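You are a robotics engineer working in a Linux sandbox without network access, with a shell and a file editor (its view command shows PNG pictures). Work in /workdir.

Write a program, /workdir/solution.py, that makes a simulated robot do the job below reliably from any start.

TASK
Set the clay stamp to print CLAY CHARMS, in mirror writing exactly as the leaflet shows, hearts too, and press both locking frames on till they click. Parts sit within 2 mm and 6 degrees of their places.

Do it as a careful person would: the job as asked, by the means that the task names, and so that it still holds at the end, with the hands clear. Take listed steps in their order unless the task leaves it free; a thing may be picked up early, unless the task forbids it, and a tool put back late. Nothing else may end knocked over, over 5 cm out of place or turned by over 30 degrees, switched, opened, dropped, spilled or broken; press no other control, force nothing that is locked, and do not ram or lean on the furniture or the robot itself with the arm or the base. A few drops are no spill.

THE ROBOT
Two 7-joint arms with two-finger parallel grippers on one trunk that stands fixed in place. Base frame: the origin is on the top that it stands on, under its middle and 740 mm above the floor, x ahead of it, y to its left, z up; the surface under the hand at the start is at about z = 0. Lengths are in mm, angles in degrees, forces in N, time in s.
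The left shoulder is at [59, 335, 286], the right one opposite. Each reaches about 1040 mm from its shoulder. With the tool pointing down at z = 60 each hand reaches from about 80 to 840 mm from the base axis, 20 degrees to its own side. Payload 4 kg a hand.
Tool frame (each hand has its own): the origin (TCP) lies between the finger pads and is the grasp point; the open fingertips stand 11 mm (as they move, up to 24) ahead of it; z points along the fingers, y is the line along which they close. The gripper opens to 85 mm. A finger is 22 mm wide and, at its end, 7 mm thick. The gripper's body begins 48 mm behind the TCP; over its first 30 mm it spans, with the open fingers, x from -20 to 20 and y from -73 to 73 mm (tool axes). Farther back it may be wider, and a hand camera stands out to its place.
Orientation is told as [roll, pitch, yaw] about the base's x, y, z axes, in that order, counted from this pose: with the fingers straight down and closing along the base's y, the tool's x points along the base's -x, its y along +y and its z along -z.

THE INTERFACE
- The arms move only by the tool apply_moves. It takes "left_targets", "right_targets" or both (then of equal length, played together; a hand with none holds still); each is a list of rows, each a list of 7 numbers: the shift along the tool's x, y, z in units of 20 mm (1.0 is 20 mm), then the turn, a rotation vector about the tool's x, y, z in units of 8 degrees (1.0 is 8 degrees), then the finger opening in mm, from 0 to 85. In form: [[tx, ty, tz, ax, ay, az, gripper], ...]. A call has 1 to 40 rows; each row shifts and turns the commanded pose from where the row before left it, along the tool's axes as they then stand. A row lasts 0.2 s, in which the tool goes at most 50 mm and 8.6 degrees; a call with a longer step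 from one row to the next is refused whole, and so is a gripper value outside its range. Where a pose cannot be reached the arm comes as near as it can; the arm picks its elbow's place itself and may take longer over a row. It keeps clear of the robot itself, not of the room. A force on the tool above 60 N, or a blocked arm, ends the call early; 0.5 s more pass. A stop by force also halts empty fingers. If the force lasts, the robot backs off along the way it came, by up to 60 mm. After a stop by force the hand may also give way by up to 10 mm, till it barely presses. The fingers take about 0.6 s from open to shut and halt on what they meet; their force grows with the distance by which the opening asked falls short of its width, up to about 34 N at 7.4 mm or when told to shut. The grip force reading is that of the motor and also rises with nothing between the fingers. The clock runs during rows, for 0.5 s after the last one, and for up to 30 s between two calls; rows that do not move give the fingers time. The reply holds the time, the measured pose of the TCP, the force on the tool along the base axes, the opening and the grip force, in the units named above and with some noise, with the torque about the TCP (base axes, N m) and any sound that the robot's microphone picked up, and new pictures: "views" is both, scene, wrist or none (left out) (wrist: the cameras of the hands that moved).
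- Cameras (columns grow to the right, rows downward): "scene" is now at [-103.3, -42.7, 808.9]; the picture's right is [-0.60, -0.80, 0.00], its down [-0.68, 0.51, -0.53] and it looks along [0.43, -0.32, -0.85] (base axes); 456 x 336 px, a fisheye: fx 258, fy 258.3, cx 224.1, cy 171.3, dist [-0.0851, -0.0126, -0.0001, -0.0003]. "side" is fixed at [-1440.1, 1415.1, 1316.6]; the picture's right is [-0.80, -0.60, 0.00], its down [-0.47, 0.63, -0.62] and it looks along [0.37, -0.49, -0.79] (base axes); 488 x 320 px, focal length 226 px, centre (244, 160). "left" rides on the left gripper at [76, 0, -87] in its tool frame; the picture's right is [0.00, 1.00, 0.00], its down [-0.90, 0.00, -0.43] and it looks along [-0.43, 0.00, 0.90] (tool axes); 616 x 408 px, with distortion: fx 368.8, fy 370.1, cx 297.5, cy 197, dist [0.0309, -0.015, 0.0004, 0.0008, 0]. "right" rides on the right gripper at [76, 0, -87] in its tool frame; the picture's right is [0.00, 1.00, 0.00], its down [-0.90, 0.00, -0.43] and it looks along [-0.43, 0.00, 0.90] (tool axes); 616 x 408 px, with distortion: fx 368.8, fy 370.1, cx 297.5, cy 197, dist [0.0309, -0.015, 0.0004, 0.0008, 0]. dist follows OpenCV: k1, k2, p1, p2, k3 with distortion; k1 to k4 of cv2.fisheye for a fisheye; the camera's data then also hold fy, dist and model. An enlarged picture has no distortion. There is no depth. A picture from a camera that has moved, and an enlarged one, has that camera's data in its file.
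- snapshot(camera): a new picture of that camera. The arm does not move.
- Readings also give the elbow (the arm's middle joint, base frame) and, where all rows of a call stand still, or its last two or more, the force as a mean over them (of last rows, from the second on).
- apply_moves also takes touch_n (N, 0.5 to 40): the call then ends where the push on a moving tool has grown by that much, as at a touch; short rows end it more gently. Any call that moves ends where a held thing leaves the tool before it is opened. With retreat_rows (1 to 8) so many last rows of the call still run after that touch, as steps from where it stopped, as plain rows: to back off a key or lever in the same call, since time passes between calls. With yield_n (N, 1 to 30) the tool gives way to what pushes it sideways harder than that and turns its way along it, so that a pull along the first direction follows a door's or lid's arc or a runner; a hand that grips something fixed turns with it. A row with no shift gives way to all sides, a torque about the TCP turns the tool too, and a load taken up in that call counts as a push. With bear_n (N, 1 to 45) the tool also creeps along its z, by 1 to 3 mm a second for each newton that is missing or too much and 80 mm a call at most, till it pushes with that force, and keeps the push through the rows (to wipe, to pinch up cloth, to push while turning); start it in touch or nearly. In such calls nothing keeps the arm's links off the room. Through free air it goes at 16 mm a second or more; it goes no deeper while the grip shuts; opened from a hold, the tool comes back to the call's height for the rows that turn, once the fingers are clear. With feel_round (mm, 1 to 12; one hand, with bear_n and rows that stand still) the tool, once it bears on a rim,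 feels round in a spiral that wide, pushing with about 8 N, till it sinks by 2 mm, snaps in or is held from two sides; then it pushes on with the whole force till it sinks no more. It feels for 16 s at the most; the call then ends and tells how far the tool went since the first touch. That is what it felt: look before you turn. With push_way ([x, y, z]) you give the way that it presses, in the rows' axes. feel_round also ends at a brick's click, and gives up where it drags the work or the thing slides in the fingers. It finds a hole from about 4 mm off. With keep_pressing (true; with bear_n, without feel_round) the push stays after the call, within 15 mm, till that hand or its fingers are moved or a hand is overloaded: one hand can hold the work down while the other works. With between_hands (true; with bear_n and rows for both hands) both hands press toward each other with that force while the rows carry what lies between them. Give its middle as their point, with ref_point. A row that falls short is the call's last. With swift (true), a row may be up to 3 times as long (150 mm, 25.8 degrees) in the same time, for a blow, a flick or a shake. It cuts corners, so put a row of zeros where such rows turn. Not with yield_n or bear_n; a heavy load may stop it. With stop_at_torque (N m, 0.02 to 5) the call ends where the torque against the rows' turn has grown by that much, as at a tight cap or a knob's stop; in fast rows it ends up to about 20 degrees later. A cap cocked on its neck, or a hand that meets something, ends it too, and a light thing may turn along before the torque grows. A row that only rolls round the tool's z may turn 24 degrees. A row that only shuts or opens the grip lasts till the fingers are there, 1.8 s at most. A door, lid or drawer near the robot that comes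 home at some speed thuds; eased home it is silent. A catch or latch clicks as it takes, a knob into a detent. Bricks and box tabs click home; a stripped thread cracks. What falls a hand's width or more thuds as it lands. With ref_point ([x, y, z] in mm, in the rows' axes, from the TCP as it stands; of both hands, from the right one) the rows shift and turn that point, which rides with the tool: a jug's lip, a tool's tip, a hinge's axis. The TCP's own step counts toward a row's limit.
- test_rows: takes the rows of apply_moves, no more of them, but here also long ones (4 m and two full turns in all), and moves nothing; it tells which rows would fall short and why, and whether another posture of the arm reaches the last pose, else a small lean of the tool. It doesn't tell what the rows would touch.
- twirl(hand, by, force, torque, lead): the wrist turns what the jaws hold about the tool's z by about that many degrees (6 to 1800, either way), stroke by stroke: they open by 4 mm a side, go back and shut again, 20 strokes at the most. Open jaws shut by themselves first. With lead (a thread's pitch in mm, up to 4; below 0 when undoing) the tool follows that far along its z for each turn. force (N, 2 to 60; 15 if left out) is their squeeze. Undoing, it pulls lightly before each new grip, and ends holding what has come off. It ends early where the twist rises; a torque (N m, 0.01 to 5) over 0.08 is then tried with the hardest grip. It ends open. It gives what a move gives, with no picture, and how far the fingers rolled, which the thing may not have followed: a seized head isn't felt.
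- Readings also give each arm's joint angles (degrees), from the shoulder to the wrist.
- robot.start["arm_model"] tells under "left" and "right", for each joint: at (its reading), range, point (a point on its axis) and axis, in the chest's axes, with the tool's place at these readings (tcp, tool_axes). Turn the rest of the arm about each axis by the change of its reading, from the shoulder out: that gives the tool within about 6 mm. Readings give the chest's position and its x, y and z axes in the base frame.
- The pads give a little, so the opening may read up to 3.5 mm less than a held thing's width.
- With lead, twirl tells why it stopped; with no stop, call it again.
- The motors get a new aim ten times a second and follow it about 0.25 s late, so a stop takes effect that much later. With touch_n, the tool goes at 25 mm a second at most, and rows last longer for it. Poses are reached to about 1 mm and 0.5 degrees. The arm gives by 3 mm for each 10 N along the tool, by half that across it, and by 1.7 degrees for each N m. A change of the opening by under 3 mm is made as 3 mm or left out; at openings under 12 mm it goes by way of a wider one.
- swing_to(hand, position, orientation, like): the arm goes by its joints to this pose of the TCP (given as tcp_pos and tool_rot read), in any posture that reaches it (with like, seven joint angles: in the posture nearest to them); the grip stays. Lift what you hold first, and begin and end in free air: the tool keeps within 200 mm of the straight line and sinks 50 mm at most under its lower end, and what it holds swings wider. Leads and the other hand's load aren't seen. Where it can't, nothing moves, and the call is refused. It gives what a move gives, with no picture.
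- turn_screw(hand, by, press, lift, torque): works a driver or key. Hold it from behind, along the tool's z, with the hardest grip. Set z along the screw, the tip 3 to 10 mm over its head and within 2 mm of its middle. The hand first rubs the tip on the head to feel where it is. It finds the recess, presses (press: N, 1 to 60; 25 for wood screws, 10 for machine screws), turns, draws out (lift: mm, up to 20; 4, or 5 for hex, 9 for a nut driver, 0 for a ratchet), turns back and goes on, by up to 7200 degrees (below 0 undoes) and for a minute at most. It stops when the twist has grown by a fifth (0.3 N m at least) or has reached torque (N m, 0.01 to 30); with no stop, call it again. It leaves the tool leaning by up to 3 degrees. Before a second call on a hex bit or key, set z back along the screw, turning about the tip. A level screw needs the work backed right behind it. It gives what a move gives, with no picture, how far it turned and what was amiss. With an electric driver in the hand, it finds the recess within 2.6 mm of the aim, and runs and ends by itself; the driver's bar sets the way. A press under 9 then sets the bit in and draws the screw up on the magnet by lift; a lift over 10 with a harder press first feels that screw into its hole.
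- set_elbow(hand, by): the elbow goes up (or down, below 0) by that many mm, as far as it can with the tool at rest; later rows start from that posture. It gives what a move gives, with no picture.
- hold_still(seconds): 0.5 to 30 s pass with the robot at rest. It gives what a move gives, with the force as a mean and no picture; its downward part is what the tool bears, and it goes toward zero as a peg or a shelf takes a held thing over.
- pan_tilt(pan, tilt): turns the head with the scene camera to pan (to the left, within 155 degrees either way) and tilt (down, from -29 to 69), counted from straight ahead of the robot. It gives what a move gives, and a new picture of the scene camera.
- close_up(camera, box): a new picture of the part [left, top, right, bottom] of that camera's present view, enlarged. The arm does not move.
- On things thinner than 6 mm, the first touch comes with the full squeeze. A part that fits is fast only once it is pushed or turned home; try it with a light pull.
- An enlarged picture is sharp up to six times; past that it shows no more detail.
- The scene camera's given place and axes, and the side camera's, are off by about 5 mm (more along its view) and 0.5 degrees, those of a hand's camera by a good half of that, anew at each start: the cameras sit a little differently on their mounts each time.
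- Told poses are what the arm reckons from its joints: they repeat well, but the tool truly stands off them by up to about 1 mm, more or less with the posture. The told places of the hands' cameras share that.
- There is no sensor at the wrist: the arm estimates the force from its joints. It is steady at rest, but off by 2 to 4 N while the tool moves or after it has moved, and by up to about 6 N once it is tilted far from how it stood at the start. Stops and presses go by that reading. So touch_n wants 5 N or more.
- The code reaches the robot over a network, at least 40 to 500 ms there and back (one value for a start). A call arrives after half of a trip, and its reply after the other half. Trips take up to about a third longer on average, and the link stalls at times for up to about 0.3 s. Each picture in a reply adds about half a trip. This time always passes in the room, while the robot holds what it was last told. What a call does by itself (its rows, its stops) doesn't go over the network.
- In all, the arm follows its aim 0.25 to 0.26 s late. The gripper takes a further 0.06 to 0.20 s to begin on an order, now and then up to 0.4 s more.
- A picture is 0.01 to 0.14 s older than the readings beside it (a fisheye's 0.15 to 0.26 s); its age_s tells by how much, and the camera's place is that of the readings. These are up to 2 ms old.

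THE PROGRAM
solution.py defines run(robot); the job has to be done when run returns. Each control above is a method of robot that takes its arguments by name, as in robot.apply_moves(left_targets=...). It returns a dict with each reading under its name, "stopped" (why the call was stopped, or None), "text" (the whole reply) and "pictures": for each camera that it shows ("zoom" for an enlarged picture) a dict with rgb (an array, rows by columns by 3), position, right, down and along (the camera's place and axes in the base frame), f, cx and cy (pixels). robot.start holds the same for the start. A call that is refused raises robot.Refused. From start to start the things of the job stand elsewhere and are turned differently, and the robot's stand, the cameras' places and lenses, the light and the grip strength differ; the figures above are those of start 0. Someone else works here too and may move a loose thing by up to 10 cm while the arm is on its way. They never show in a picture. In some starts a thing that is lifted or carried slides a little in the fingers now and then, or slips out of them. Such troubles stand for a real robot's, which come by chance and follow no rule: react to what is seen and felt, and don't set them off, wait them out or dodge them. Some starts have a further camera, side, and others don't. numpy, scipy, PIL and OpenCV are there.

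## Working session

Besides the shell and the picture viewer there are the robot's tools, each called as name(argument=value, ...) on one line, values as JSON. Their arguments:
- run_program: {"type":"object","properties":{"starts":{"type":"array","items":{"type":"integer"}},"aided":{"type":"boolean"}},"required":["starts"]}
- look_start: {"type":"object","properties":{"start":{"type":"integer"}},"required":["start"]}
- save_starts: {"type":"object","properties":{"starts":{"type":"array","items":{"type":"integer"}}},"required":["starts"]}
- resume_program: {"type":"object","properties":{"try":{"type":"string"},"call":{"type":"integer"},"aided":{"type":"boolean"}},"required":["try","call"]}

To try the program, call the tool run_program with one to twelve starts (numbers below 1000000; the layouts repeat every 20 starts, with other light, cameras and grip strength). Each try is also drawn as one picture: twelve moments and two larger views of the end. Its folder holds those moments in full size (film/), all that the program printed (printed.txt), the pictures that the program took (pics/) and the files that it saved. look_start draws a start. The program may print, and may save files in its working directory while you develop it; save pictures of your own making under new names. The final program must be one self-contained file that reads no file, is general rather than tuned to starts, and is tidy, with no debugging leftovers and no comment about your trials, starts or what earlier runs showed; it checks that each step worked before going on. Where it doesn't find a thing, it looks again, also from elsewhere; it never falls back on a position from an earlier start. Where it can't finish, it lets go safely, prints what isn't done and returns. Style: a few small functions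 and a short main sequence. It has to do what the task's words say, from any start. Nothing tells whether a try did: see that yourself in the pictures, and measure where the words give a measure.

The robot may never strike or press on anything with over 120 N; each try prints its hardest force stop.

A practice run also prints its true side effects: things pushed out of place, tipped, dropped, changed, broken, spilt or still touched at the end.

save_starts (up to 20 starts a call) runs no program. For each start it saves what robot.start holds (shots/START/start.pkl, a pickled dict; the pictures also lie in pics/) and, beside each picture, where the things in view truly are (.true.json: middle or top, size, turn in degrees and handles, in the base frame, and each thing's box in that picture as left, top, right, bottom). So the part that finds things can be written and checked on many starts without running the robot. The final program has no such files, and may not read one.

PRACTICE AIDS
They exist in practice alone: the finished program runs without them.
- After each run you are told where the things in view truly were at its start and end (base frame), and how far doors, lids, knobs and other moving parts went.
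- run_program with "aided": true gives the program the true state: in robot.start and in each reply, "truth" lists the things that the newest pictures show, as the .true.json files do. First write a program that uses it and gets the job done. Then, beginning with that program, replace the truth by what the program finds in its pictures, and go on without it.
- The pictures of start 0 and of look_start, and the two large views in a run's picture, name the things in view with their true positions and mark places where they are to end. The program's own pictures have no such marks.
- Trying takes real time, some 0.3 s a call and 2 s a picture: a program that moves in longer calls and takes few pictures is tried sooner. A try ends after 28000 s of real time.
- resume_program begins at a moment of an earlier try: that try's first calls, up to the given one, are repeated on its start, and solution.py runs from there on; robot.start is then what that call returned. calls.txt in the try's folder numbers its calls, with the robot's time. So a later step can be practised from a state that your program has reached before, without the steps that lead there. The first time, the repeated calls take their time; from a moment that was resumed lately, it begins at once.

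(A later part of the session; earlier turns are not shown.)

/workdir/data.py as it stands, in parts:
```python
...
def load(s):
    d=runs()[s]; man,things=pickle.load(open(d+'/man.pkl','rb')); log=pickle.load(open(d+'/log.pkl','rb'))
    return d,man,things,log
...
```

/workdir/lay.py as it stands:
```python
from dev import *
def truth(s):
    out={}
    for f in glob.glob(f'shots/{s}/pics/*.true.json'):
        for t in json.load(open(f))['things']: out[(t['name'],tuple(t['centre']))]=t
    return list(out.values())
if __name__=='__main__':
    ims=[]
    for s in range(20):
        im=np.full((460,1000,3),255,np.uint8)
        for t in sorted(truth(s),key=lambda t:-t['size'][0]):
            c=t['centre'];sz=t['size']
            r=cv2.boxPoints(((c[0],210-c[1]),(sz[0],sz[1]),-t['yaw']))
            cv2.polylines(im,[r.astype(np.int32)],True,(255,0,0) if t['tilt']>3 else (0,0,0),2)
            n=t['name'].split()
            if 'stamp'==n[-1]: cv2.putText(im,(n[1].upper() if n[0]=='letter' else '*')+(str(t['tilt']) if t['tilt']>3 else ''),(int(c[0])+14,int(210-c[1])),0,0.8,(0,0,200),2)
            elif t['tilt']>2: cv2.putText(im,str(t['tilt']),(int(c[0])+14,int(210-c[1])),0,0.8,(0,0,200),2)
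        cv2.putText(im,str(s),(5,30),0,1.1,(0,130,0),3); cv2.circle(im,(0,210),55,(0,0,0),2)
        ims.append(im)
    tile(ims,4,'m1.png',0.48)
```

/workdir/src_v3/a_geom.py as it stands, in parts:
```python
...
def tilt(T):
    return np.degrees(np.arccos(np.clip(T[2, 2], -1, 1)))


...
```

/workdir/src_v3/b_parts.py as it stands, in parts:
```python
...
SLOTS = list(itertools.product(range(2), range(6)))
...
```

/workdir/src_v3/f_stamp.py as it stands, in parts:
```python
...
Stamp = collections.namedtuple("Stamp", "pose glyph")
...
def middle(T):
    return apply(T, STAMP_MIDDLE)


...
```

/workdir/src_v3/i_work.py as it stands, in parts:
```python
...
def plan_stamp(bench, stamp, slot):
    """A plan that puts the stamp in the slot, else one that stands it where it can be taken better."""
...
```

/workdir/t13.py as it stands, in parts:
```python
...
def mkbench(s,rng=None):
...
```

```bash
cd /workdir && export OMP_NUM_THREADS=1 && cat > t55.py <<'E'
from t13 import *
cases=pickle.load(open('t42.pkl','rb')); a,n=map(int,sys.argv[1:3]); bad=0; tot=0
_fp=first_plan
def first_plan(terrain,tool,thing,options):
    res=[]
    for opts in (options, options[:3]+options[4:]):
        try: p,d=_fp(terrain,tool,thing,opts); res.append('%.1f/w%d/t%.0f'%(p.cost,p.grasp.width,tilt(p.target)))
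        except Trouble: res.append('FAIL')
    return res
print(len(cases))
for k,(filled,P) in list(enumerate(cases))[a::n]:
    b=mkbench(k%20); b.filled=filled; T=b.plate@P
    r=plan_stamp(b,Stamp(T,None),SLOTS[len(filled)])
    if r[0]!=r[1] or 'FAIL' in r: print(k,len(filled),middle(P).round(),round(tilt(P)),r,flush=True)
E
(timeout 560 python t55.py 0 2 > o1.txt 2>&1 & timeout 560 python t55.py 1 2 > o2.txt 2>&1; wait); cat o1.txt o2.txt
```

```text
150
0 5 [ 90. -66.  10.] 90 (Plan(cost=np.float64(1.3517503982669785), grasp=Grasp(pose=array([[  0.  ,   0.  ,   1.  , -19.03],
       [  1.  ,   0.  ,  -0.  ,   0.  ],
       [ -0.  ,   1.  ,   0.  ,  14.  ],
       [  0.  ,   0.  ,   0.  ,   1.  ]]), width=28, cost=0.5263157894736842), opening=40, target=array([[  -0.  ,    0.5 ,   -0.87,  335.39],
       [  -0.  ,   -0.87,   -0.5 , -104.  ],
       [  -1.  ,    0.  ,    0.  ,   19.  ],
       [   0.  ,    0.  ,    0.  ,    1.  ]])), False)
2 8 [70. 72. 14.] 0 (Plan(cost=np.float64(0.4265924037261446), grasp=Grasp(pose=array([[-0.73, -0.69,  0.  , -2.9 ],
       [-0.69,  0.73,  0.  , -2.75],
       [-0.  ,  0.  , -1.  , 37.53],
       [ 0.  ,  0.  ,  0.  ,  1.  ]]), width=28, cost=np.float64(0.19909090909090915)), opening=40, target=array([[   0.5 ,   -0.87,    0.  ,  325.  ],
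       [   0.87,    0.5 ,    0.  , -100.  ],
       [   0.  ,    0.  ,    1.  ,    9.  ],
       [   0.  ,    0.  ,    0.  ,    1.  ]])), False)
4 8 [-24.  -0.  32.] 0 (Plan(cost=np.float64(0.6000029724155268), grasp=Grasp(pose=array([[ 0.  ,  1.  , -0.  ,  0.  ],
       [ 1.  , -0.  , -0.  ,  0.  ],
       [-0.  ,  0.  , -1.  , 37.53],
       [ 0.  ,  0.  ,  0.  ,  1.  ]]), width=20, cost=0.05), opening=32, target=array([[ -1.,  -0.,   0., 610.],
       [  0.,  -1.,   0.,  65.],
       [  0.,   0.,   1.,   9.],
       [  0.,   0.,   0.,   1.]])), False)
6 9 [51. -2. 29.] 101 (Plan(cost=np.float64(1.6471972416981775), grasp=Grasp(pose=array([[ 1.  ,  0.  ,  0.  ,  0.  ],
       [ 0.  ,  0.  , -1.  , 23.03],
       [ 0.  ,  1.  ,  0.  , 14.  ],
       [ 0.  ,  0.  ,  0.  ,  1.  ]]), width=28, cost=0.6060606060606061), opening=40, target=array([[ -0.5 ,   0.17,   0.85, 319.82],
       [  0.87,   0.1 ,   0.49, -20.88],
       [  0.  ,   0.98,  -0.2 ,  23.25],
       [  0.  ,   0.  ,   0.  ,   1.  ]])), False)
8 11 [-42.  69.  10.] 90 (Plan(cost=np.float64(1.3187450624429202), grasp=Grasp(pose=array([[  0.  ,  -0.  ,   1.  , -27.53],
       [ -0.  ,  -1.  ,  -0.  ,   0.  ],
       [  1.  ,   0.  ,  -0.  ,  23.  ],
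       [  0.  ,   0.  ,   0.  ,   1.  ]]), width=19, cost=np.float64(0.9195454545454547)), opening=31, target=array([[  0.  ,  -0.5 ,   0.87, 309.61],
       [  0.  ,   0.87,   0.5 , -26.  ],
       [ -1.  ,   0.  ,   0.  ,  19.  ],
       [  0.  ,   0.  ,   0.  ,   1.  ]])), False)
10 3 [-39.  -5.  28.] 90 (Plan(cost=np.float64(2.6770069420228504), grasp=Grasp(pose=array([[-0.34,  0.  , -0.94, 18.87],
       [ 0.  ,  1.  ,  0.  ,  0.  ],
       [ 0.94,  0.  , -0.34, 30.12],
       [ 0.  ,  0.  ,  0.  ,  1.  ]]), width=19, cost=np.float64(0.4831818181818181)), opening=31, target=array([[  0.84,  -0.5 ,  -0.22, 322.69],
       [  0.48,   0.87,  -0.13, -43.45],
       [  0.26,   0.  ,   0.97,  11.28],
       [  0.  ,   0.  ,   0.  ,   1.  ]])), False)
12 3 [-36. -27.  27.] 63 (Plan(cost=np.float64(2.7834575732958733), grasp=Grasp(pose=array([[-0.5 ,  0.  , -0.87, 19.25],
       [ 0.  ,  1.  ,  0.  ,  0.  ],
       [ 0.87,  0.  , -0.5 , 34.73],
       [ 0.  ,  0.  ,  0.  ,  1.  ]]), width=19, cost=np.float64(0.8036363636363636)), opening=26, target=array([[ -0.84,   0.5 ,   0.22, 317.31],
       [ -0.48,  -0.87,   0.13, -31.55],
       [  0.26,   0.  ,   0.97,  11.28],
       [  0.  ,   0.  ,   0.  ,   1.  ]])), False)
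14 4 [-79.  -5.  32.] 0 (Plan(cost=np.float64(0.15000346081109991), grasp=Grasp(pose=array([[ 1.  , -0.  , -0.  ,  0.  ],
       [-0.  , -1.  ,  0.  , -0.  ],
       [-0.  ,  0.  , -1.  , 37.53],
       [ 0.  ,  0.  ,  0.  ,  1.  ]]), width=19, cost=0.0), opening=31, target=array([[ -0.,   1.,   0., 350.],
       [ -1.,  -0.,   0., -80.],
       [  0.,   0.,   1.,   9.],
       [  0.,   0.,   0.,   1.]])), False)
16 3 [38. 28. 27.] 69 (Plan(cost=np.float64(1.9564395732560382), grasp=Grasp(pose=array([[  0.56,  -0.69,  -0.47,  11.44],
       [ -0.53,  -0.73,   0.44, -10.86],
       [ -0.64,   0.  ,  -0.77,  37.79],
       [  0.  ,   0.  ,   0.  ,   1.  ]]), width=28, cost=np.float64(0.725)), opening=40, target=array([[  -0.5 ,   -0.87,    0.  ,  320.  ],
       [   0.87,   -0.5 ,    0.  , -130.  ],
       [   0.  ,    0.  ,    1.  ,    9.  ],
       [   0.  ,    0.  ,    0.  ,    1.  ]])), False)
18 11 [-24.  -1.  32.] 0 (Plan(cost=np.float64(0.6029387710518863), grasp=Grasp(pose=array([[-0.73, -0.69,  0.  , -0.  ],
       [-0.69,  0.73,  0.  , -0.  ],
       [-0.  ,  0.  , -1.  , 37.53],
       [ 0.  ,  0.  ,  0.  ,  1.  ]]), width=28, cost=0.05), opening=40, target=array([[  -0.87,    0.5 ,    0.  ,  435.  ],
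       [  -0.5 ,   -0.87,    0.  , -125.  ],
       [   0.  ,    0.  ,    1.  ,    9.  ],
       [   0.  ,    0.  ,    0.  ,    1.  ]])), False)
20 5 [ 31. -23.  27.] 65 (Plan(cost=np.float64(4.4616680599242535), grasp=Grasp(pose=array([[  0.17,  -0.  ,   0.98, -26.42],
       [ -0.  ,  -1.  ,  -0.  ,   0.  ],
       [  0.98,   0.  ,  -0.17,  27.72],
       [  0.  ,   0.  ,   0.  ,   1.  ]]), width=19, cost=np.float64(0.9740909090909092)), opening=26, target=array([[  0.84,  -0.5 ,   0.22, 317.31],
       [  0.48,   0.87,   0.13, -21.55],
       [ -0.26,   0.  ,   0.97,  11.28],
       [  0.  ,   0.  ,   0.  ,   1.  ]])), False)
22 1 [74. -4. 28.] 90 (Plan(cost=np.float64(1.0238007065828252), grasp=Grasp(pose=array([[  0.  ,   0.  ,   1.  , -24.53],
       [  0.  ,   1.  ,   0.  ,   0.  ],
       [ -1.  ,   0.  ,   0.  ,  23.  ],
       [  0.  ,   0.  ,   0.  ,   1.  ]]), width=19, cost=np.float64(0.6536363636363636)), opening=31, target=array([[  0.  ,  -0.5 ,   0.87, 309.61],
       [  0.  ,   0.87,   0.5 , -51.  ],
       [ -1.  ,   0.  ,   0.  ,  19.  ],
       [  0.  ,   0.  ,   0.  ,   1.  ]])), False)
24 5 [29. -0. 29.] 101 (Plan(cost=np.float64(2.547950781817257), grasp=Grasp(pose=array([[ -0.  ,  -1.  ,   0.  ,  -0.  ],
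       [ -0.64,   0.  ,   0.77, -18.06],
       [ -0.77,   0.  ,  -0.64,  26.32],
       [  0.  ,   0.  ,   0.  ,   1.  ]]), width=20, cost=np.float64(0.16454545454545455)), opening=32, target=array([[  0.5 ,   0.82,   0.27, 231.79],
       [ -0.87,   0.48,   0.15, -61.85],
       [  0.  ,  -0.31,   0.95,  12.49],
       [  0.  ,   0.  ,   0.  ,   1.  ]])), False)
26 0 [33. 27. 27.] 67 (Plan(cost=np.float64(3.5576067336345), grasp=Grasp(pose=array([[-0.34,  0.  , -0.94, 25.19],
       [ 0.  ,  1.  ,  0.  ,  0.  ],
       [ 0.94,  0.  , -0.34, 30.3 ],
       [ 0.  ,  0.  ,  0.  ,  1.  ]]), width=19, cost=np.float64(0.9472727272727273)), opening=26, target=array([[ -0.84,   0.5 ,   0.22, 327.31],
       [ -0.48,  -0.87,   0.13, -16.55],
       [  0.26,   0.  ,   0.97,  11.28],
       [  0.  ,   0.  ,   0.  ,   1.  ]])), False)
28 3 [-103.    5.   12.] 180 (Plan(cost=np.float64(3.9258067876329745), grasp=Grasp(pose=array([[ -0.87,   0.  ,   0.5 , -18.31],
       [ -0.  ,  -1.  ,   0.  ,  -0.01],
       [  0.5 ,   0.  ,   0.87,  -5.72],
       [  0.  ,   0.  ,   0.  ,   1.  ]]), width=25, cost=0.9207407407407406), opening=37, target=array([[  0.  ,  -0.5 ,   0.87, 309.61],
       [  0.  ,   0.87,   0.5 , -26.  ],
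       [ -1.  ,   0.  ,   0.  ,  19.  ],
       [  0.  ,   0.  ,   0.  ,   1.  ]])), False)
30 5 [ 76. -49.  28.] 90 (Plan(cost=np.float64(0.846548813883644), grasp=Grasp(pose=array([[  0.17,   0.  ,   0.98, -19.3 ],
       [  0.  ,   1.  ,   0.  ,   0.  ],
       [ -0.98,   0.  ,   0.17,  21.69],
       [  0.  ,   0.  ,   0.  ,   1.  ]]), width=19, cost=np.float64(0.3190909090909091)), opening=31, target=array([[  0.  ,  -0.5 ,   0.87, 309.61],
       [  0.  ,   0.87,   0.5 , -21.  ],
       [ -1.  ,   0.  ,   0.  ,  19.  ],
       [  0.  ,   0.  ,   0.  ,   1.  ]])), False)
32 9 [ 68. -38.  31.] 89 (Plan(cost=np.float64(3.2691573564243086), grasp=Grasp(pose=array([[ -0.  ,  -1.  ,   0.  ,  -0.  ],
       [ -0.5 ,   0.  ,   0.87, -27.85],
       [ -0.87,   0.  ,  -0.5 ,  25.84],
       [  0.  ,   0.  ,   0.  ,   1.  ]]), width=20, cost=np.float64(1.0777272727272729)), opening=32, target=array([[ -0.5 ,  -0.82,  -0.27, 323.21],
       [  0.87,  -0.48,  -0.15, -23.15],
       [  0.  ,  -0.31,   0.95,  12.49],
       [  0.  ,   0.  ,   0.  ,   1.  ]])), False)
34 1 [-58.  32.  49.] 0 (Plan(cost=np.float64(0.05545597510387297), grasp=Grasp(pose=array([[-1.  ,  0.  ,  0.  , -0.  ],
       [ 0.  ,  1.  ,  0.  ,  0.  ],
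       [-0.  ,  0.  , -1.  , 37.53],
       [ 0.  ,  0.  ,  0.  ,  1.  ]]), width=19, cost=0.0), opening=31, target=array([[ -0.87,  -0.5 ,   0.  , 350.  ],
       [  0.5 ,  -0.87,   0.  , -80.  ],
       [  0.  ,   0.  ,   1.  ,   9.  ],
       [  0.  ,   0.  ,   0.  ,   1.  ]])), False)
36 3 [ 63. -23.  27.] 63 (Plan(cost=np.float64(3.2413519913001303), grasp=Grasp(pose=array([[-0.34,  0.  , -0.94, 25.19],
       [ 0.  ,  1.  ,  0.  ,  0.  ],
       [ 0.94,  0.  , -0.34, 30.3 ],
       [ 0.  ,  0.  ,  0.  ,  1.  ]]), width=19, cost=np.float64(0.9472727272727273)), opening=31, target=array([[   0.84,   -0.5 ,   -0.22,  322.69],
       [   0.48,    0.87,   -0.13, -128.45],
       [   0.26,    0.  ,    0.97,   11.28],
       [   0.  ,    0.  ,    0.  ,    1.  ]])), False)
38 7 [ 37. -32.  29.] 111 (Plan(cost=np.float64(1.1425931148587456), grasp=Grasp(pose=array([[ -0.  ,   1.  ,   0.  ,  -0.  ],
       [ -0.17,  -0.  ,   0.98, -23.81],
       [  0.98,   0.  ,   0.17,  12.77],
       [  0.  ,   0.  ,   0.  ,   1.  ]]), width=20, cost=np.float64(0.5268181818181819)), opening=32, target=array([[   0.5 ,   -0.17,    0.85,  424.82],
       [  -0.87,   -0.1 ,    0.49, -130.88],
       [   0.  ,   -0.98,   -0.2 ,   23.25],
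       [   0.  ,    0.  ,    0.  ,    1.  ]])), False)
40 3 [-27.  -3.  28.] 90 (Plan(cost=np.float64(2.6867970385745252), grasp=Grasp(pose=array([[-0.34,  0.  , -0.94, 18.87],
       [ 0.  ,  1.  ,  0.  ,  0.  ],
       [ 0.94,  0.  , -0.34, 30.12],
       [ 0.  ,  0.  ,  0.  ,  1.  ]]), width=19, cost=np.float64(0.4831818181818181)), opening=31, target=array([[  0.84,  -0.5 ,  -0.22, 322.69],
       [  0.48,   0.87,  -0.13, -43.45],
       [  0.26,   0.  ,   0.97,  11.28],
       [  0.  ,   0.  ,   0.  ,   1.  ]])), False)
42 9 [ 13. -38.  28.] 90 (Plan(cost=np.float64(1.418739203171357), grasp=Grasp(pose=array([[-0.  ,  0.  , -1.  , 19.23],
       [ 0.  ,  1.  ,  0.  , -0.01],
       [ 1.  ,  0.  , -0.  ,  8.  ],
       [ 0.  ,  0.  ,  0.  ,  1.  ]]), width=25, cost=0.7860606060606061), opening=37, target=array([[ -0.  ,   0.5 ,   0.87, 309.61],
       [ -0.  ,  -0.87,   0.5 , -26.  ],
       [  1.  ,   0.  ,   0.  ,  19.  ],
       [  0.  ,   0.  ,   0.  ,   1.  ]])), False)
44 3 [ 59. -25.  27.] 63 (Plan(cost=np.float64(2.924425356654659), grasp=Grasp(pose=array([[-0.5 ,  0.  , -0.87, 19.25],
       [ 0.  ,  1.  ,  0.  ,  0.  ],
       [ 0.87,  0.  , -0.5 , 34.73],
       [ 0.  ,  0.  ,  0.  ,  1.  ]]), width=19, cost=np.float64(0.8036363636363636)), opening=26, target=array([[  0.84,  -0.5 ,  -0.22, 237.69],
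       [  0.48,   0.87,  -0.13, -58.45],
       [  0.26,   0.  ,   0.97,  11.28],
       [  0.  ,   0.  ,   0.  ,   1.  ]])), False)
46 3 [64. 11. 28.] 90 (Plan(cost=np.float64(2.6066046974503663), grasp=Grasp(pose=array([[-0.34,  0.  , -0.94, 18.87],
       [ 0.  ,  1.  ,  0.  ,  0.  ],
       [ 0.94,  0.  , -0.34, 30.12],
       [ 0.  ,  0.  ,  0.  ,  1.  ]]), width=19, cost=np.float64(0.4831818181818181)), opening=31, target=array([[ -0.84,   0.5 ,   0.22, 327.31],
       [ -0.48,  -0.87,   0.13, -16.55],
       [  0.26,   0.  ,   0.97,  11.28],
       [  0.  ,   0.  ,   0.  ,   1.  ]])), False)
48 8 [-10. -27.  31.] 19 (Plan(cost=np.float64(1.1568562131843725), grasp=Grasp(pose=array([[-1.  ,  0.  ,  0.  , -8.  ],
       [ 0.  ,  1.  ,  0.  ,  0.  ],
       [-0.  ,  0.  , -1.  , 37.53],
       [ 0.  ,  0.  ,  0.  ,  1.  ]]), width=19, cost=np.float64(0.5163636363636364)), opening=31, target=array([[ -0.87,   0.5 ,   0.  , 320.  ],
       [ -0.5 ,  -0.87,   0.  , -35.  ],
       [  0.  ,   0.  ,   1.  ,   9.  ],
       [  0.  ,   0.  ,   0.  ,   1.  ]])), False)
50 8 [-43.  -0.  28.] 90 (Plan(cost=np.float64(3.340866976270492), grasp=Grasp(pose=array([[-0.  ,  0.  , -1.  , 19.23],
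       [ 0.  ,  1.  ,  0.  ,  0.  ],
       [ 1.  ,  0.  , -0.  , 14.  ],
       [ 0.  ,  0.  ,  0.  ,  1.  ]]), width=25, cost=1.1764705882352942), opening=32, target=array([[ -0.  ,   0.5 ,   0.87, 309.61],
       [ -0.  ,  -0.87,   0.5 , -41.  ],
       [  1.  ,   0.  ,   0.  ,  19.  ],
       [  0.  ,   0.  ,   0.  ,   1.  ]])), False)
52 1 [-111.   21.   11.] 102 (Plan(cost=np.float64(0.20882659103523663), grasp=Grasp(pose=array([[ 0.  , -1.  , -0.  ,  0.  ],
       [ 0.17,  0.  , -0.98, 18.25],
       [ 0.98,  0.  ,  0.17, 15.78],
       [ 0.  ,  0.  ,  0.  ,  1.  ]]), width=20, cost=0.05), opening=32, target=array([[ -0.5 ,   0.17,   0.85, 309.82],
       [  0.87,   0.1 ,   0.49, -55.88],
       [  0.  ,   0.98,  -0.2 ,  23.25],
       [  0.  ,   0.  ,   0.  ,   1.  ]])), False)
54 7 [ 13. -23.  24.] 68 (Plan(cost=np.float64(1.412599121321894), grasp=Grasp(pose=array([[-0.  , -1.  , -0.  ,  0.  ],
       [-0.64,  0.  , -0.77, 17.78],
       [ 0.77,  0.  , -0.64, 31.31],
       [ 0.  ,  0.  ,  0.  ,  1.  ]]), width=20, cost=np.float64(0.28818181818181826)), opening=32, target=array([[ -0.5 ,  -0.82,   0.27, 346.79],
       [  0.87,  -0.48,   0.15, -81.85],
       [  0.  ,   0.31,   0.95,  12.49],
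       [  0.  ,   0.  ,   0.  ,   1.  ]])), False)
56 1 [11. 28. 27.] 63 (Plan(cost=np.float64(2.887775869625016), grasp=Grasp(pose=array([[  0.5 ,  -0.  ,   0.87, -19.25],
       [ -0.  ,  -1.  ,  -0.  ,   0.  ],
       [  0.87,   0.  ,  -0.5 ,  34.73],
       [  0.  ,   0.  ,   0.  ,   1.  ]]), width=19, cost=np.float64(0.8036363636363636)), opening=26, target=array([[  -0.84,    0.5 ,   -0.22,  322.69],
       [  -0.48,   -0.87,   -0.13, -128.45],
       [  -0.26,    0.  ,    0.97,   11.28],
       [   0.  ,    0.  ,    0.  ,    1.  ]])), False)
58 7 [45.  2. 32.] 0 (Plan(cost=np.float64(0.8537288242207285), grasp=Grasp(pose=array([[ 1.  , -0.  , -0.  , -6.  ],
       [-0.  , -1.  ,  0.  ,  0.  ],
       [-0.  ,  0.  , -1.  , 37.53],
       [ 0.  ,  0.  ,  0.  ,  1.  ]]), width=19, cost=np.float64(0.33272727272727265)), opening=31, target=array([[   0.5 ,   -0.87,    0.  ,  435.  ],
       [   0.87,    0.5 ,    0.  , -125.  ],
       [   0.  ,    0.  ,    1.  ,    9.  ],
       [   0.  ,    0.  ,    0.  ,    1.  ]])), False)
60 9 [-40.  -0.  29.] 101 (Plan(cost=np.float64(2.7329686660666237), grasp=Grasp(pose=array([[ -1.  ,   0.  ,   0.  ,   6.  ],
       [  0.  ,   0.  ,   1.  , -29.03],
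       [ -0.  ,   1.  ,  -0.  ,  14.01],
       [  0.  ,   0.  ,   0.  ,   1.  ]]), width=28, cost=1.43), opening=40, target=array([[ -0.5 ,   0.17,  -0.85, 330.18],
       [  0.87,   0.1 ,  -0.49, -34.12],
       [  0.  ,  -0.98,  -0.2 ,  23.25],
       [  0.  ,   0.  ,   0.  ,   1.  ]])), False)
62 7 [20. -5. 28.] 90 (Plan(cost=np.float64(1.7157030616575724), grasp=Grasp(pose=array([[-0.  ,  0.  , -1.  , 19.03],
       [ 1.  ,  0.  , -0.  ,  0.  ],
       [ 0.  , -1.  , -0.  , 14.  ],
       [ 0.  ,  0.  ,  0.  ,  1.  ]]), width=28, cost=0.5263157894736842), opening=40, target=array([[ -0.  ,   0.5 ,   0.87, 309.61],
< truncated lines 223-636 >
....  , 320.  ],
       [ -0.87,   0.5 ,   0.  , -40.  ],
       [  0.  ,   0.  ,   1.  ,   9.  ],
       [  0.  ,   0.  ,   0.  ,   1.  ]])), False)
33 4 [-85. -44.  28.] 90 (Plan(cost=np.float64(2.4792774413515932), grasp=Grasp(pose=array([[-0.5 ,  0.  , -0.87, 16.65],
       [ 0.  ,  1.  ,  0.  ,  0.  ],
       [ 0.87,  0.  , -0.5 , 33.23],
       [ 0.  ,  0.  ,  0.  ,  1.  ]]), width=19, cost=np.float64(0.5036363636363637)), opening=31, target=array([[ -0.84,   0.5 ,   0.22, 317.31],
       [ -0.48,  -0.87,   0.13, -31.55],
       [  0.26,   0.  ,   0.97,  11.28],
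       [  0.  ,   0.  ,   0.  ,   1.  ]])), False)
35 11 [40.  0. 32.] 0 (Plan(cost=np.float64(1.9608012152015368), grasp=Grasp(pose=array([[-0.  , -1.  ,  0.  , -0.  ],
       [-0.98,  0.  ,  0.17, -2.29],
       [-0.17,  0.  , -0.98, 43.51],
       [ 0.  ,  0.  ,  0.  ,  1.  ]]), width=20, cost=np.float64(0.7790909090909093)), opening=32, target=array([[ -0.87,  -0.5 ,   0.  , 320.  ],
       [  0.5 ,  -0.87,   0.  , -40.  ],
       [  0.  ,   0.  ,   1.  ,   9.  ],
       [  0.  ,   0.  ,   0.  ,   1.  ]])), False)
37 6 [-55. -27.  25.] 71 (Plan(cost=np.float64(2.021586654137387), grasp=Grasp(pose=array([[ -0.  ,  -1.  ,   0.  ,  -0.  ],
       [ -0.5 ,   0.  ,   0.87, -20.65],
       [ -0.87,   0.  ,  -0.5 ,  26.3 ],
       [  0.  ,   0.  ,   0.  ,   1.  ]]), width=20, cost=np.float64(0.3218181818181818)), opening=32, target=array([[ -0.87,  -0.48,  -0.15, 506.85],
       [  0.5 ,  -0.82,  -0.27, 183.21],
       [  0.  ,  -0.31,   0.95,   3.49],
       [  0.  ,   0.  ,   0.  ,   1.  ]])), False)
39 3 [-60. -27.  27.] 75 (Plan(cost=np.float64(2.425094182795838), grasp=Grasp(pose=array([[  0.47,  -0.69,   0.56, -12.7 ],
       [ -0.44,  -0.73,  -0.53,  12.05],
       [  0.77,   0.  ,  -0.64,  36.3 ],
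       [  0.  ,   0.  ,   0.  ,   1.  ]]), width=28, cost=np.float64(0.7722727272727272)), opening=40, target=array([[ -0.,   1.,   0., 325.],
       [ -1.,  -0.,   0., -35.],
       [  0.,   0.,   1.,   9.],
       [  0.,   0.,   0.,   1.]])), False)
41 3 [-36.  24.  49.] 0 (Plan(cost=np.float64(0.009199201880000679), grasp=Grasp(pose=array([[ 1.  , -0.  , -0.  ,  0.  ],
       [-0.  , -1.  ,  0.  , -0.  ],
       [-0.  ,  0.  , -1.  , 37.53],
       [ 0.  ,  0.  ,  0.  ,  1.  ]]), width=19, cost=0.0), opening=31, target=array([[  1.,   0.,   0., 615.],
       [  0.,   1.,   0.,  45.],
       [  0.,   0.,   1.,   9.],
       [  0.,   0.,   0.,   1.]])), False)
43 6 [ 30. -40.  32.] 0 (Plan(cost=np.float64(0.10000707451345635), grasp=Grasp(pose=array([[-1.  ,  0.  ,  0.  , -0.  ],
       [ 0.  ,  1.  ,  0.  ,  0.  ],
       [-0.  ,  0.  , -1.  , 37.53],
       [ 0.  ,  0.  ,  0.  ,  1.  ]]), width=19, cost=0.0), opening=31, target=array([[ -0.5 ,   0.87,   0.  , 375.  ],
       [ -0.87,  -0.5 ,   0.  ,  25.  ],
       [  0.  ,   0.  ,   1.  ,   9.  ],
       [  0.  ,   0.  ,   0.  ,   1.  ]])), False)
45 11 [49. 28. 49.] 0 (Plan(cost=np.float64(0.022625685303408374), grasp=Grasp(pose=array([[ 1.  , -0.  , -0.  ,  0.  ],
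       [-0.  , -1.  ,  0.  , -0.  ],
       [-0.  ,  0.  , -1.  , 37.53],
       [ 0.  ,  0.  ,  0.  ,  1.  ]]), width=19, cost=0.0), opening=31, target=array([[  1.,   0.,   0., 325.],
       [  0.,   1.,   0., -55.],
       [  0.,   0.,   1.,   9.],
       [  0.,   0.,   0.,   1.]])), False)
47 1 [-105.   -1.   11.] 101 (Plan(cost=np.float64(2.508952411074769), grasp=Grasp(pose=array([[ 1.  ,  0.  ,  0.  ,  9.  ],
       [ 0.  ,  0.  , -1.  , 23.03],
       [ 0.  ,  1.  ,  0.  , 14.  ],
       [ 0.  ,  0.  ,  0.  ,  1.  ]]), width=28, cost=1.3811111111111112), opening=40, target=array([[  0.87,  -0.1 ,  -0.49, 620.88],
       [ -0.5 ,  -0.17,  -0.85,  50.18],
       [  0.  ,   0.98,  -0.2 ,  23.25],
       [  0.  ,   0.  ,   0.  ,   1.  ]])), False)
49 7 [-50.  -4.  32.] 0 (Plan(cost=np.float64(0.40218561700738165), grasp=Grasp(pose=array([[-0.  , -1.  ,  0.  , -0.  ],
       [-0.98,  0.  ,  0.17, -1.25],
       [-0.17,  0.  , -0.98, 37.6 ],
       [ 0.  ,  0.  ,  0.  ,  1.  ]]), width=20, cost=0.07), opening=32, target=array([[ -1.,  -0.,   0., 320.],
       [  0.,  -1.,   0., -25.],
       [  0.,   0.,   1.,   9.],
       [  0.,   0.,   0.,   1.]])), False)
51 4 [108.  45.  11.] 101 (Plan(cost=np.float64(2.3040940269343713), grasp=Grasp(pose=array([[ -0.  ,  -1.  ,   0.  ,  -0.  ],
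       [ -0.64,   0.  ,   0.77, -18.06],
       [ -0.77,   0.  ,  -0.64,  26.32],
       [  0.  ,   0.  ,   0.  ,   1.  ]]), width=20, cost=np.float64(0.16454545454545455)), opening=32, target=array([[ -0.5 ,  -0.82,  -0.27, 323.21],
       [  0.87,  -0.48,  -0.15, -68.15],
       [  0.  ,  -0.31,   0.95,  12.49],
       [  0.  ,   0.  ,   0.  ,   1.  ]])), False)
53 2 [-75.  51.  28.] 90 (Plan(cost=np.float64(1.1884153443407617), grasp=Grasp(pose=array([[-0.  ,  0.  , -1.  , 19.03],
       [-1.  ,  0.  ,  0.  , -0.  ],
       [ 0.  ,  1.  , -0.  , 14.  ],
       [ 0.  ,  0.  ,  0.  ,  1.  ]]), width=28, cost=0.5263157894736842), opening=40, target=array([[  0.  ,  -0.5 ,  -0.87, 335.39],
       [  0.  ,   0.87,  -0.5 , -94.  ],
       [  1.  ,   0.  ,   0.  ,  19.  ],
       [  0.  ,   0.  ,   0.  ,   1.  ]])), False)
55 6 [-67. -40.  28.] 90 (Plan(cost=np.float64(2.7794963057018824), grasp=Grasp(pose=array([[ 0.5 , -0.  , -0.87, 19.25],
       [-0.  , -1.  ,  0.  , -0.  ],
       [-0.87,  0.  , -0.5 , 34.73],
       [ 0.  ,  0.  ,  0.  ,  1.  ]]), width=19, cost=np.float64(0.8036363636363636)), opening=31, target=array([[ -0.84,   0.5 ,   0.22, 317.31],
       [ -0.48,  -0.87,   0.13, -36.55],
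       [  0.26,   0.  ,   0.97,  11.28],
       [  0.  ,   0.  ,   0.  ,   1.  ]])), False)
57 4 [-71. -41.  28.] 90 (Plan(cost=np.float64(2.653803578848958), grasp=Grasp(pose=array([[  0.34,  -0.  ,   0.94, -18.87],
       [ -0.  ,  -1.  ,  -0.  ,   0.  ],
       [  0.94,   0.  ,  -0.34,  30.12],
       [  0.  ,   0.  ,   0.  ,   1.  ]]), width=19, cost=np.float64(0.4831818181818181)), opening=31, target=array([[  -0.84,    0.5 ,   -0.22,  327.69],
       [  -0.48,   -0.87,   -0.13, -103.45],
       [  -0.26,    0.  ,    0.97,   11.28],
       [   0.  ,    0.  ,    0.  ,    1.  ]])), False)
59 6 [-15.  76.  11.] 101 (Plan(cost=np.float64(1.7182372733346436), grasp=Grasp(pose=array([[ 1.  ,  0.  ,  0.  ,  0.  ],
       [ 0.  ,  0.  , -1.  , 29.03],
       [ 0.  ,  1.  ,  0.  , 14.01],
       [ 0.  ,  0.  ,  0.  ,  1.  ]]), width=28, cost=0.8), opening=40, target=array([[ -0.5 ,   0.17,   0.85, 314.82],
       [  0.87,   0.1 ,   0.49, -70.88],
       [  0.  ,   0.98,  -0.2 ,  23.25],
       [  0.  ,   0.  ,   0.  ,   1.  ]])), False)
61 9 [-86.  -9.  32.] 0 (Plan(cost=np.float64(0.11969435518648519), grasp=Grasp(pose=array([[-0.  , -1.  ,  0.  , -0.  ],
       [-1.  ,  0.  ,  0.  , -0.  ],
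       [-0.  ,  0.  , -1.  , 37.53],
       [ 0.  ,  0.  ,  0.  ,  1.  ]]), width=20, cost=0.05), opening=32, target=array([[  0.5 ,  -0.87,   0.  , 615.  ],
       [  0.87,   0.5 ,   0.  ,  45.  ],
       [  0.  ,   0.  ,   1.  ,   9.  ],
       [  0.  ,   0.  ,   0.  ,   1.  ]])), False)
63 3 [ 56. -29.  27.] 60 (Plan(cost=np.float64(2.249709415571475), grasp=Grasp(pose=array([[  0.87,  -0.  ,   0.5 , -19.2 ],
       [ -0.  ,  -1.  ,  -0.  ,   0.  ],
       [  0.5 ,   0.  ,  -0.87,  36.25],
       [  0.  ,   0.  ,   0.  ,   1.  ]]), width=19, cost=np.float64(0.9254545454545455)), opening=26, target=array([[  1.,   0.,   0., 375.],
       [  0.,   1.,   0.,  25.],
       [  0.,   0.,   1.,   9.],
       [  0.,   0.,   0.,   1.]])), False)
65 10 [-17.  -0.  29.] 102 (Plan(cost=np.float64(5.212290765105166), grasp=Grasp(pose=array([[  0.  ,   1.  ,   0.  ,  -0.  ],
       [  0.17,  -0.  ,   0.98, -28.51],
       [  0.98,   0.  ,  -0.17,  15.9 ],
       [  0.  ,   0.  ,   0.  ,   1.  ]]), width=20, cost=np.float64(1.0436363636363637)), opening=27, target=array([[ -0.87,  -0.48,  -0.15, 491.85],
       [  0.5 ,  -0.82,  -0.27, 183.21],
       [  0.  ,  -0.31,   0.95,   3.49],
       [  0.  ,   0.  ,   0.  ,   1.  ]])), False)
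67 10 [ 39. -17.  32.] 0 (Plan(cost=np.float64(0.08431243856862748), grasp=Grasp(pose=array([[ 0.  ,  1.  , -0.  , -0.  ],
       [ 1.  , -0.  , -0.  , -2.  ],
       [-0.  ,  0.  , -1.  , 37.53],
       [ 0.  ,  0.  ,  0.  ,  1.  ]]), width=20, cost=0.07), opening=32, target=array([[  -0.,    1.,    0.,  325.],
       [  -1.,   -0.,    0., -115.],
       [   0.,    0.,    1.,    9.],
       [   0.,    0.,    0.,    1.]])), False)
69 10 [10. 27. 45.] 90 (Plan(cost=np.float64(2.801598877324999), grasp=Grasp(pose=array([[-0.34,  0.  , -0.94, 21.69],
       [ 0.  ,  1.  ,  0.  ,  0.  ],
       [ 0.94,  0.  , -0.34, 31.15],
       [ 0.  ,  0.  ,  0.  ,  1.  ]]), width=19, cost=np.float64(0.7627272727272727)), opening=31, target=array([[ -0.84,   0.5 ,   0.22, 317.31],
       [ -0.48,  -0.87,   0.13, -26.55],
       [  0.26,   0.  ,   0.97,  11.28],
       [  0.  ,   0.  ,   0.  ,   1.  ]])), False)
71 7 [-78.  43.  32.] 0 (Plan(cost=np.float64(0.24594838873890276), grasp=Grasp(pose=array([[-1.  ,  0.  ,  0.  , -2.  ],
       [ 0.  ,  1.  ,  0.  ,  0.  ],
       [-0.  ,  0.  , -1.  , 37.53],
       [ 0.  ,  0.  ,  0.  ,  1.  ]]), width=19, cost=0.02), opening=31, target=array([[ -0.5 ,  -0.87,   0.  , 320.  ],
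       [  0.87,  -0.5 ,   0.  , -55.  ],
       [  0.  ,   0.  ,   1.  ,   9.  ],
       [  0.  ,   0.  ,   0.  ,   1.  ]])), False)
73 3 [-14. -25.  26.] 34 (Plan(cost=np.float64(0.3734371989850547), grasp=Grasp(pose=array([[ 0.  ,  1.  ,  0.  , -0.  ],
       [ 0.94, -0.  ,  0.34, -6.34],
       [ 0.34,  0.  , -0.94, 36.42],
       [ 0.  ,  0.  ,  0.  ,  1.  ]]), width=20, cost=0.05), opening=32, target=array([[ -0.,   1.,   0., 320.],
       [ -1.,  -0.,   0., -30.],
       [  0.,   0.,   1.,   9.],
       [  0.,   0.,   0.,   1.]])), False)
75 7 [ 1. -6. 28.] 90 (Plan(cost=np.float64(1.614765830578484), grasp=Grasp(pose=array([[-0.  ,  0.  , -1.  , 19.23],
       [ 0.  ,  1.  ,  0.  , -0.01],
       [ 1.  ,  0.  , -0.  ,  8.  ],
       [ 0.  ,  0.  ,  0.  ,  1.  ]]), width=25, cost=0.7860606060606061), opening=37, target=array([[ -0.  ,   0.5 ,   0.87, 309.61],
       [ -0.  ,  -0.87,   0.5 , -41.  ],
       [  1.  ,   0.  ,   0.  ,  19.  ],
       [  0.  ,   0.  ,   0.  ,   1.  ]])), False)
77 8 [43. 74. 11.] 101 (Plan(cost=np.float64(1.7287141934189685), grasp=Grasp(pose=array([[-1.  ,  0.  ,  0.  , -0.  ],
       [-0.  ,  0.  , -1.  , 23.03],
       [-0.  , -1.  , -0.  , 14.  ],
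       [ 0.  ,  0.  ,  0.  ,  1.  ]]), width=28, cost=0.6060606060606061), opening=40, target=array([[  -0.5 ,    0.17,    0.85,  314.82],
       [   0.87,    0.1 ,    0.49, -110.88],
       [   0.  ,    0.98,   -0.2 ,   23.25],
       [   0.  ,    0.  ,    0.  ,    1.  ]])), False)
79 11 [20. -2. 32.] 0 (Plan(cost=np.float64(0.6200058377635692), grasp=Grasp(pose=array([[ 0.  ,  1.  , -0.  , -0.  ],
       [ 1.  , -0.  , -0.  , -2.  ],
       [-0.  ,  0.  , -1.  , 37.53],
       [ 0.  ,  0.  ,  0.  ,  1.  ]]), width=20, cost=0.07), opening=32, target=array([[  1.,   0.,   0., 325.],
       [  0.,   1.,   0., -35.],
       [  0.,   0.,   1.,   9.],
       [  0.,   0.,   0.,   1.]])), False)
81 9 [ 57. -27.  28.] 40 (Plan(cost=np.float64(1.2973712648597695), grasp=Grasp(pose=array([[-0.  , -1.  , -0.  ,  0.  ],
       [-0.87,  0.  , -0.5 , 15.96],
       [ 0.5 ,  0.  , -0.87, 34.65],
       [ 0.  ,  0.  ,  0.  ,  1.  ]]), width=20, cost=np.float64(0.5395454545454546)), opening=32, target=array([[ -0.87,  -0.5 ,   0.  , 325.  ],
       [  0.5 ,  -0.87,   0.  , -30.  ],
       [  0.  ,   0.  ,   1.  ,   9.  ],
       [  0.  ,   0.  ,   0.  ,   1.  ]])), False)
83 0 [-60. -28.  28.] 70 (Plan(cost=np.float64(2.209009653298057), grasp=Grasp(pose=array([[-0.  , -1.  , -0.  ,  0.  ],
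       [-0.64,  0.  , -0.77, 22.65],
       [ 0.77,  0.  , -0.64, 30.17],
       [ 0.  ,  0.  ,  0.  ,  1.  ]]), width=20, cost=np.float64(0.750909090909091)), opening=32, target=array([[ -0.5 ,  -0.82,   0.27, 371.79],
       [  0.87,  -0.48,   0.15,  23.15],
       [  0.  ,   0.31,   0.95,  12.49],
       [  0.  ,   0.  ,   0.  ,   1.  ]])), False)
85 2 [18. 14. 32.] 0 (Plan(cost=np.float64(0.06122782438993795), grasp=Grasp(pose=array([[ 0.  ,  1.  , -0.  ,  0.  ],
       [ 1.  , -0.  , -0.  ,  0.  ],
       [-0.  ,  0.  , -1.  , 37.53],
       [ 0.  ,  0.  ,  0.  ,  1.  ]]), width=20, cost=0.05), opening=32, target=array([[ -0.,   1.,   0., 325.],
       [ -1.,  -0.,   0., -45.],
       [  0.,   0.,   1.,   9.],
       [  0.,   0.,   0.,   1.]])), False)
87 4 [-78.  -7.  32.] 0 (Plan(cost=np.float64(0.20000211472480095), grasp=Grasp(pose=array([[-0.  , -1.  ,  0.  , -0.  ],
       [-1.  ,  0.  ,  0.  , -0.  ],
       [-0.  ,  0.  , -1.  , 37.53],
       [ 0.  ,  0.  ,  0.  ,  1.  ]]), width=20, cost=0.05), opening=32, target=array([[ -1.,  -0.,   0., 615.],
       [  0.,  -1.,   0.,  40.],
       [  0.,   0.,   1.,   9.],
       [  0.,   0.,   0.,   1.]])), False)
89 5 [-57. -12.  28.] 90 (Plan(cost=np.float64(1.5423895304447444), grasp=Grasp(pose=array([[  0.  ,   0.  ,   1.  , -19.23],
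       [  0.  ,   1.  ,   0.  ,  -0.01],
       [ -1.  ,   0.  ,   0.  ,  11.  ],
       [  0.  ,   0.  ,   0.  ,   1.  ]]), width=25, cost=0.696060606060606), opening=37, target=array([[ -0.  ,   0.5 ,  -0.87, 330.39],
       [ -0.  ,  -0.87,  -0.5 , -19.  ],
       [ -1.  ,   0.  ,   0.  ,  19.  ],
       [  0.  ,   0.  ,   0.  ,   1.  ]])), False)
91 0 [-36. -42.  32.] 0 (Plan(cost=np.float64(0.10000476923759685), grasp=Grasp(pose=array([[ 0.  ,  1.  , -0.  ,  0.  ],
       [ 1.  , -0.  , -0.  ,  0.  ],
       [-0.  ,  0.  , -1.  , 37.53],
       [ 0.  ,  0.  ,  0.  ,  1.  ]]), width=20, cost=0.05), opening=32, target=array([[  0.5 ,   0.87,   0.  , 320.  ],
       [ -0.87,   0.5 ,   0.  , -20.  ],
       [  0.  ,   0.  ,   1.  ,   9.  ],
       [  0.  ,   0.  ,   0.  ,   1.  ]])), False)
93 1 [-37. -25.  27.] 69 (Plan(cost=np.float64(2.221015980324813), grasp=Grasp(pose=array([[-0.47, -0.69, -0.56, 12.7 ],
       [-0.44,  0.73, -0.53, 12.05],
       [ 0.77,  0.  , -0.64, 36.3 ],
       [ 0.  ,  0.  ,  0.  ,  1.  ]]), width=28, cost=np.float64(0.7722727272727272)), opening=40, target=array([[  1.,   0.,   0., 320.],
       [  0.,   1.,   0., -25.],
       [  0.,   0.,   1.,   9.],
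       [  0.,   0.,   0.,   1.]])), False)
Traceback (most recent call last):
  File "/workdir/t55.py", line 13, in <module>
    r=plan_stamp(b,Stamp(T,None),SLOTS[len(filled)])
  File "/workdir/src/i_work.py", line 100, in plan_stamp
    return first_plan(terrain, tool, stamp.pose, [
  File "/workdir/src/g_plan.py", line 155, in first_plan
    raise Trouble("a part can't be reached")
t13.Trouble: a part can't be reached
```

```bash
cd /workdir && export OMP_NUM_THREADS=1 && cat > t55.py <<'E'
import t13
from t13 import *
cases=pickle.load(open('t42.pkl','rb')); a,n=map(int,sys.argv[1:3]); bad=0; tot=0
_fp=t13.first_plan
def fp(terrain,tool,thing,options):
    res=[]
    for opts in (options, options[:3]+options[4:]):
        try: p,d=_fp(terrain,tool,thing,opts); res.append('%.1f/w%d/t%.0f'%(p.cost,p.grasp.width,tilt(p.target)))
        except Trouble: res.append('FAIL')
    return res
t13.first_plan=fp
for k,(filled,P) in list(enumerate(cases))[a::n]:
    b=mkbench(k%20); b.filled=filled; T=b.plate@P
    r=plan_stamp(b,Stamp(T,None),SLOTS[len(filled)])
    if r[0]!=r[1] or 'FAIL' in r: print(k,len(filled),middle(P).round(),round(tilt(P)),str(r)[:60],flush=True)
print('done')
E
(timeout 560 python t55.py 0 2 > o1.txt 2>&1 & timeout 560 python t55.py 1 2 > o2.txt 2>&1; wait); cat o1.txt o2.txt | cut -c1-150 | head -50
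```

```text
2 8 [70. 72. 14.] 0 ['0.4/w28/t0', '1.8/w28/t0']
16 3 [38. 28. 27.] 69 ['2.0/w28/t0', '2.6/w28/t90']
18 11 [-24.  -1.  32.] 0 ['0.6/w28/t0', '2.1/w28/t0']
136 10 [-46.   3.  32.] 0 ['0.6/w28/t0', '2.2/w28/t0']
done
39 3 [-60. -27.  27.] 75 ['2.4/w28/t0', '2.4/w28/t90']
93 1 [-37. -25.  27.] 69 ['2.2/w28/t0', '3.0/w35/t90']
95 7 [-34. -29.  23.] 133 ['FAIL', 'FAIL']
103 2 [33. 23. 28.] 54 ['1.1/w28/t0', '2.3/w28/t0']
123 0 [-57. -26.  27.] 67 ['2.1/w28/t0', '3.1/w28/t0']
149 7 [ 14. -27.  27.] 72 ['2.1/w28/t0', '2.9/w28/t90']
done
```

look_start(start=8)

```text
t: 0.0
left_tcp_pos: [435.0, 148.6, 344.2]
left_tool_rot: [0.0, 0.1, 0.0]
left_ft_force: [0.0, 0.0, 0.0]
left_wrist_torque: [0.0, 0.0, 0.0]
left_grip_width: 85.3
left_gripper_force: 0.1
left_joint angles: [-2.9, 18.8, -40.5, 81.7, 12.1, 84.0, 142.7]
left_elbow: [190.9, 344.0, 686.1]
right_tcp_pos: [416.9, -193.7, 329.3]
right_tool_rot: [0.0, 0.0, 0.0]
right_ft_force: [0.0, 0.0, 0.0]
right_wrist_torque: [0.0, 0.0, 0.0]
right_grip_width: 85.3
right_gripper_force: 0.1
right_joint angles: [-4.4, 12.4, -31.3, 90.3, 6.5, 79.1, 152.4]
right_elbow: [146.2, -342.9, 698.0]
chest position: [0.1, 0.0, 285.7]
chest axes: [[1.0, 0.0004, 0.0], [-0.0004, 1.0, 0.0], [0.0, 0.0, 1.0]]
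head pan, tilt: [-29.9, 65.9]
pictures: runs/027_start8/pics/000_scene.png, runs/027_start8/pics/000_right.png, runs/027_start8/pics/000_left.png, runs/027_start8/pics/000_side.png
```

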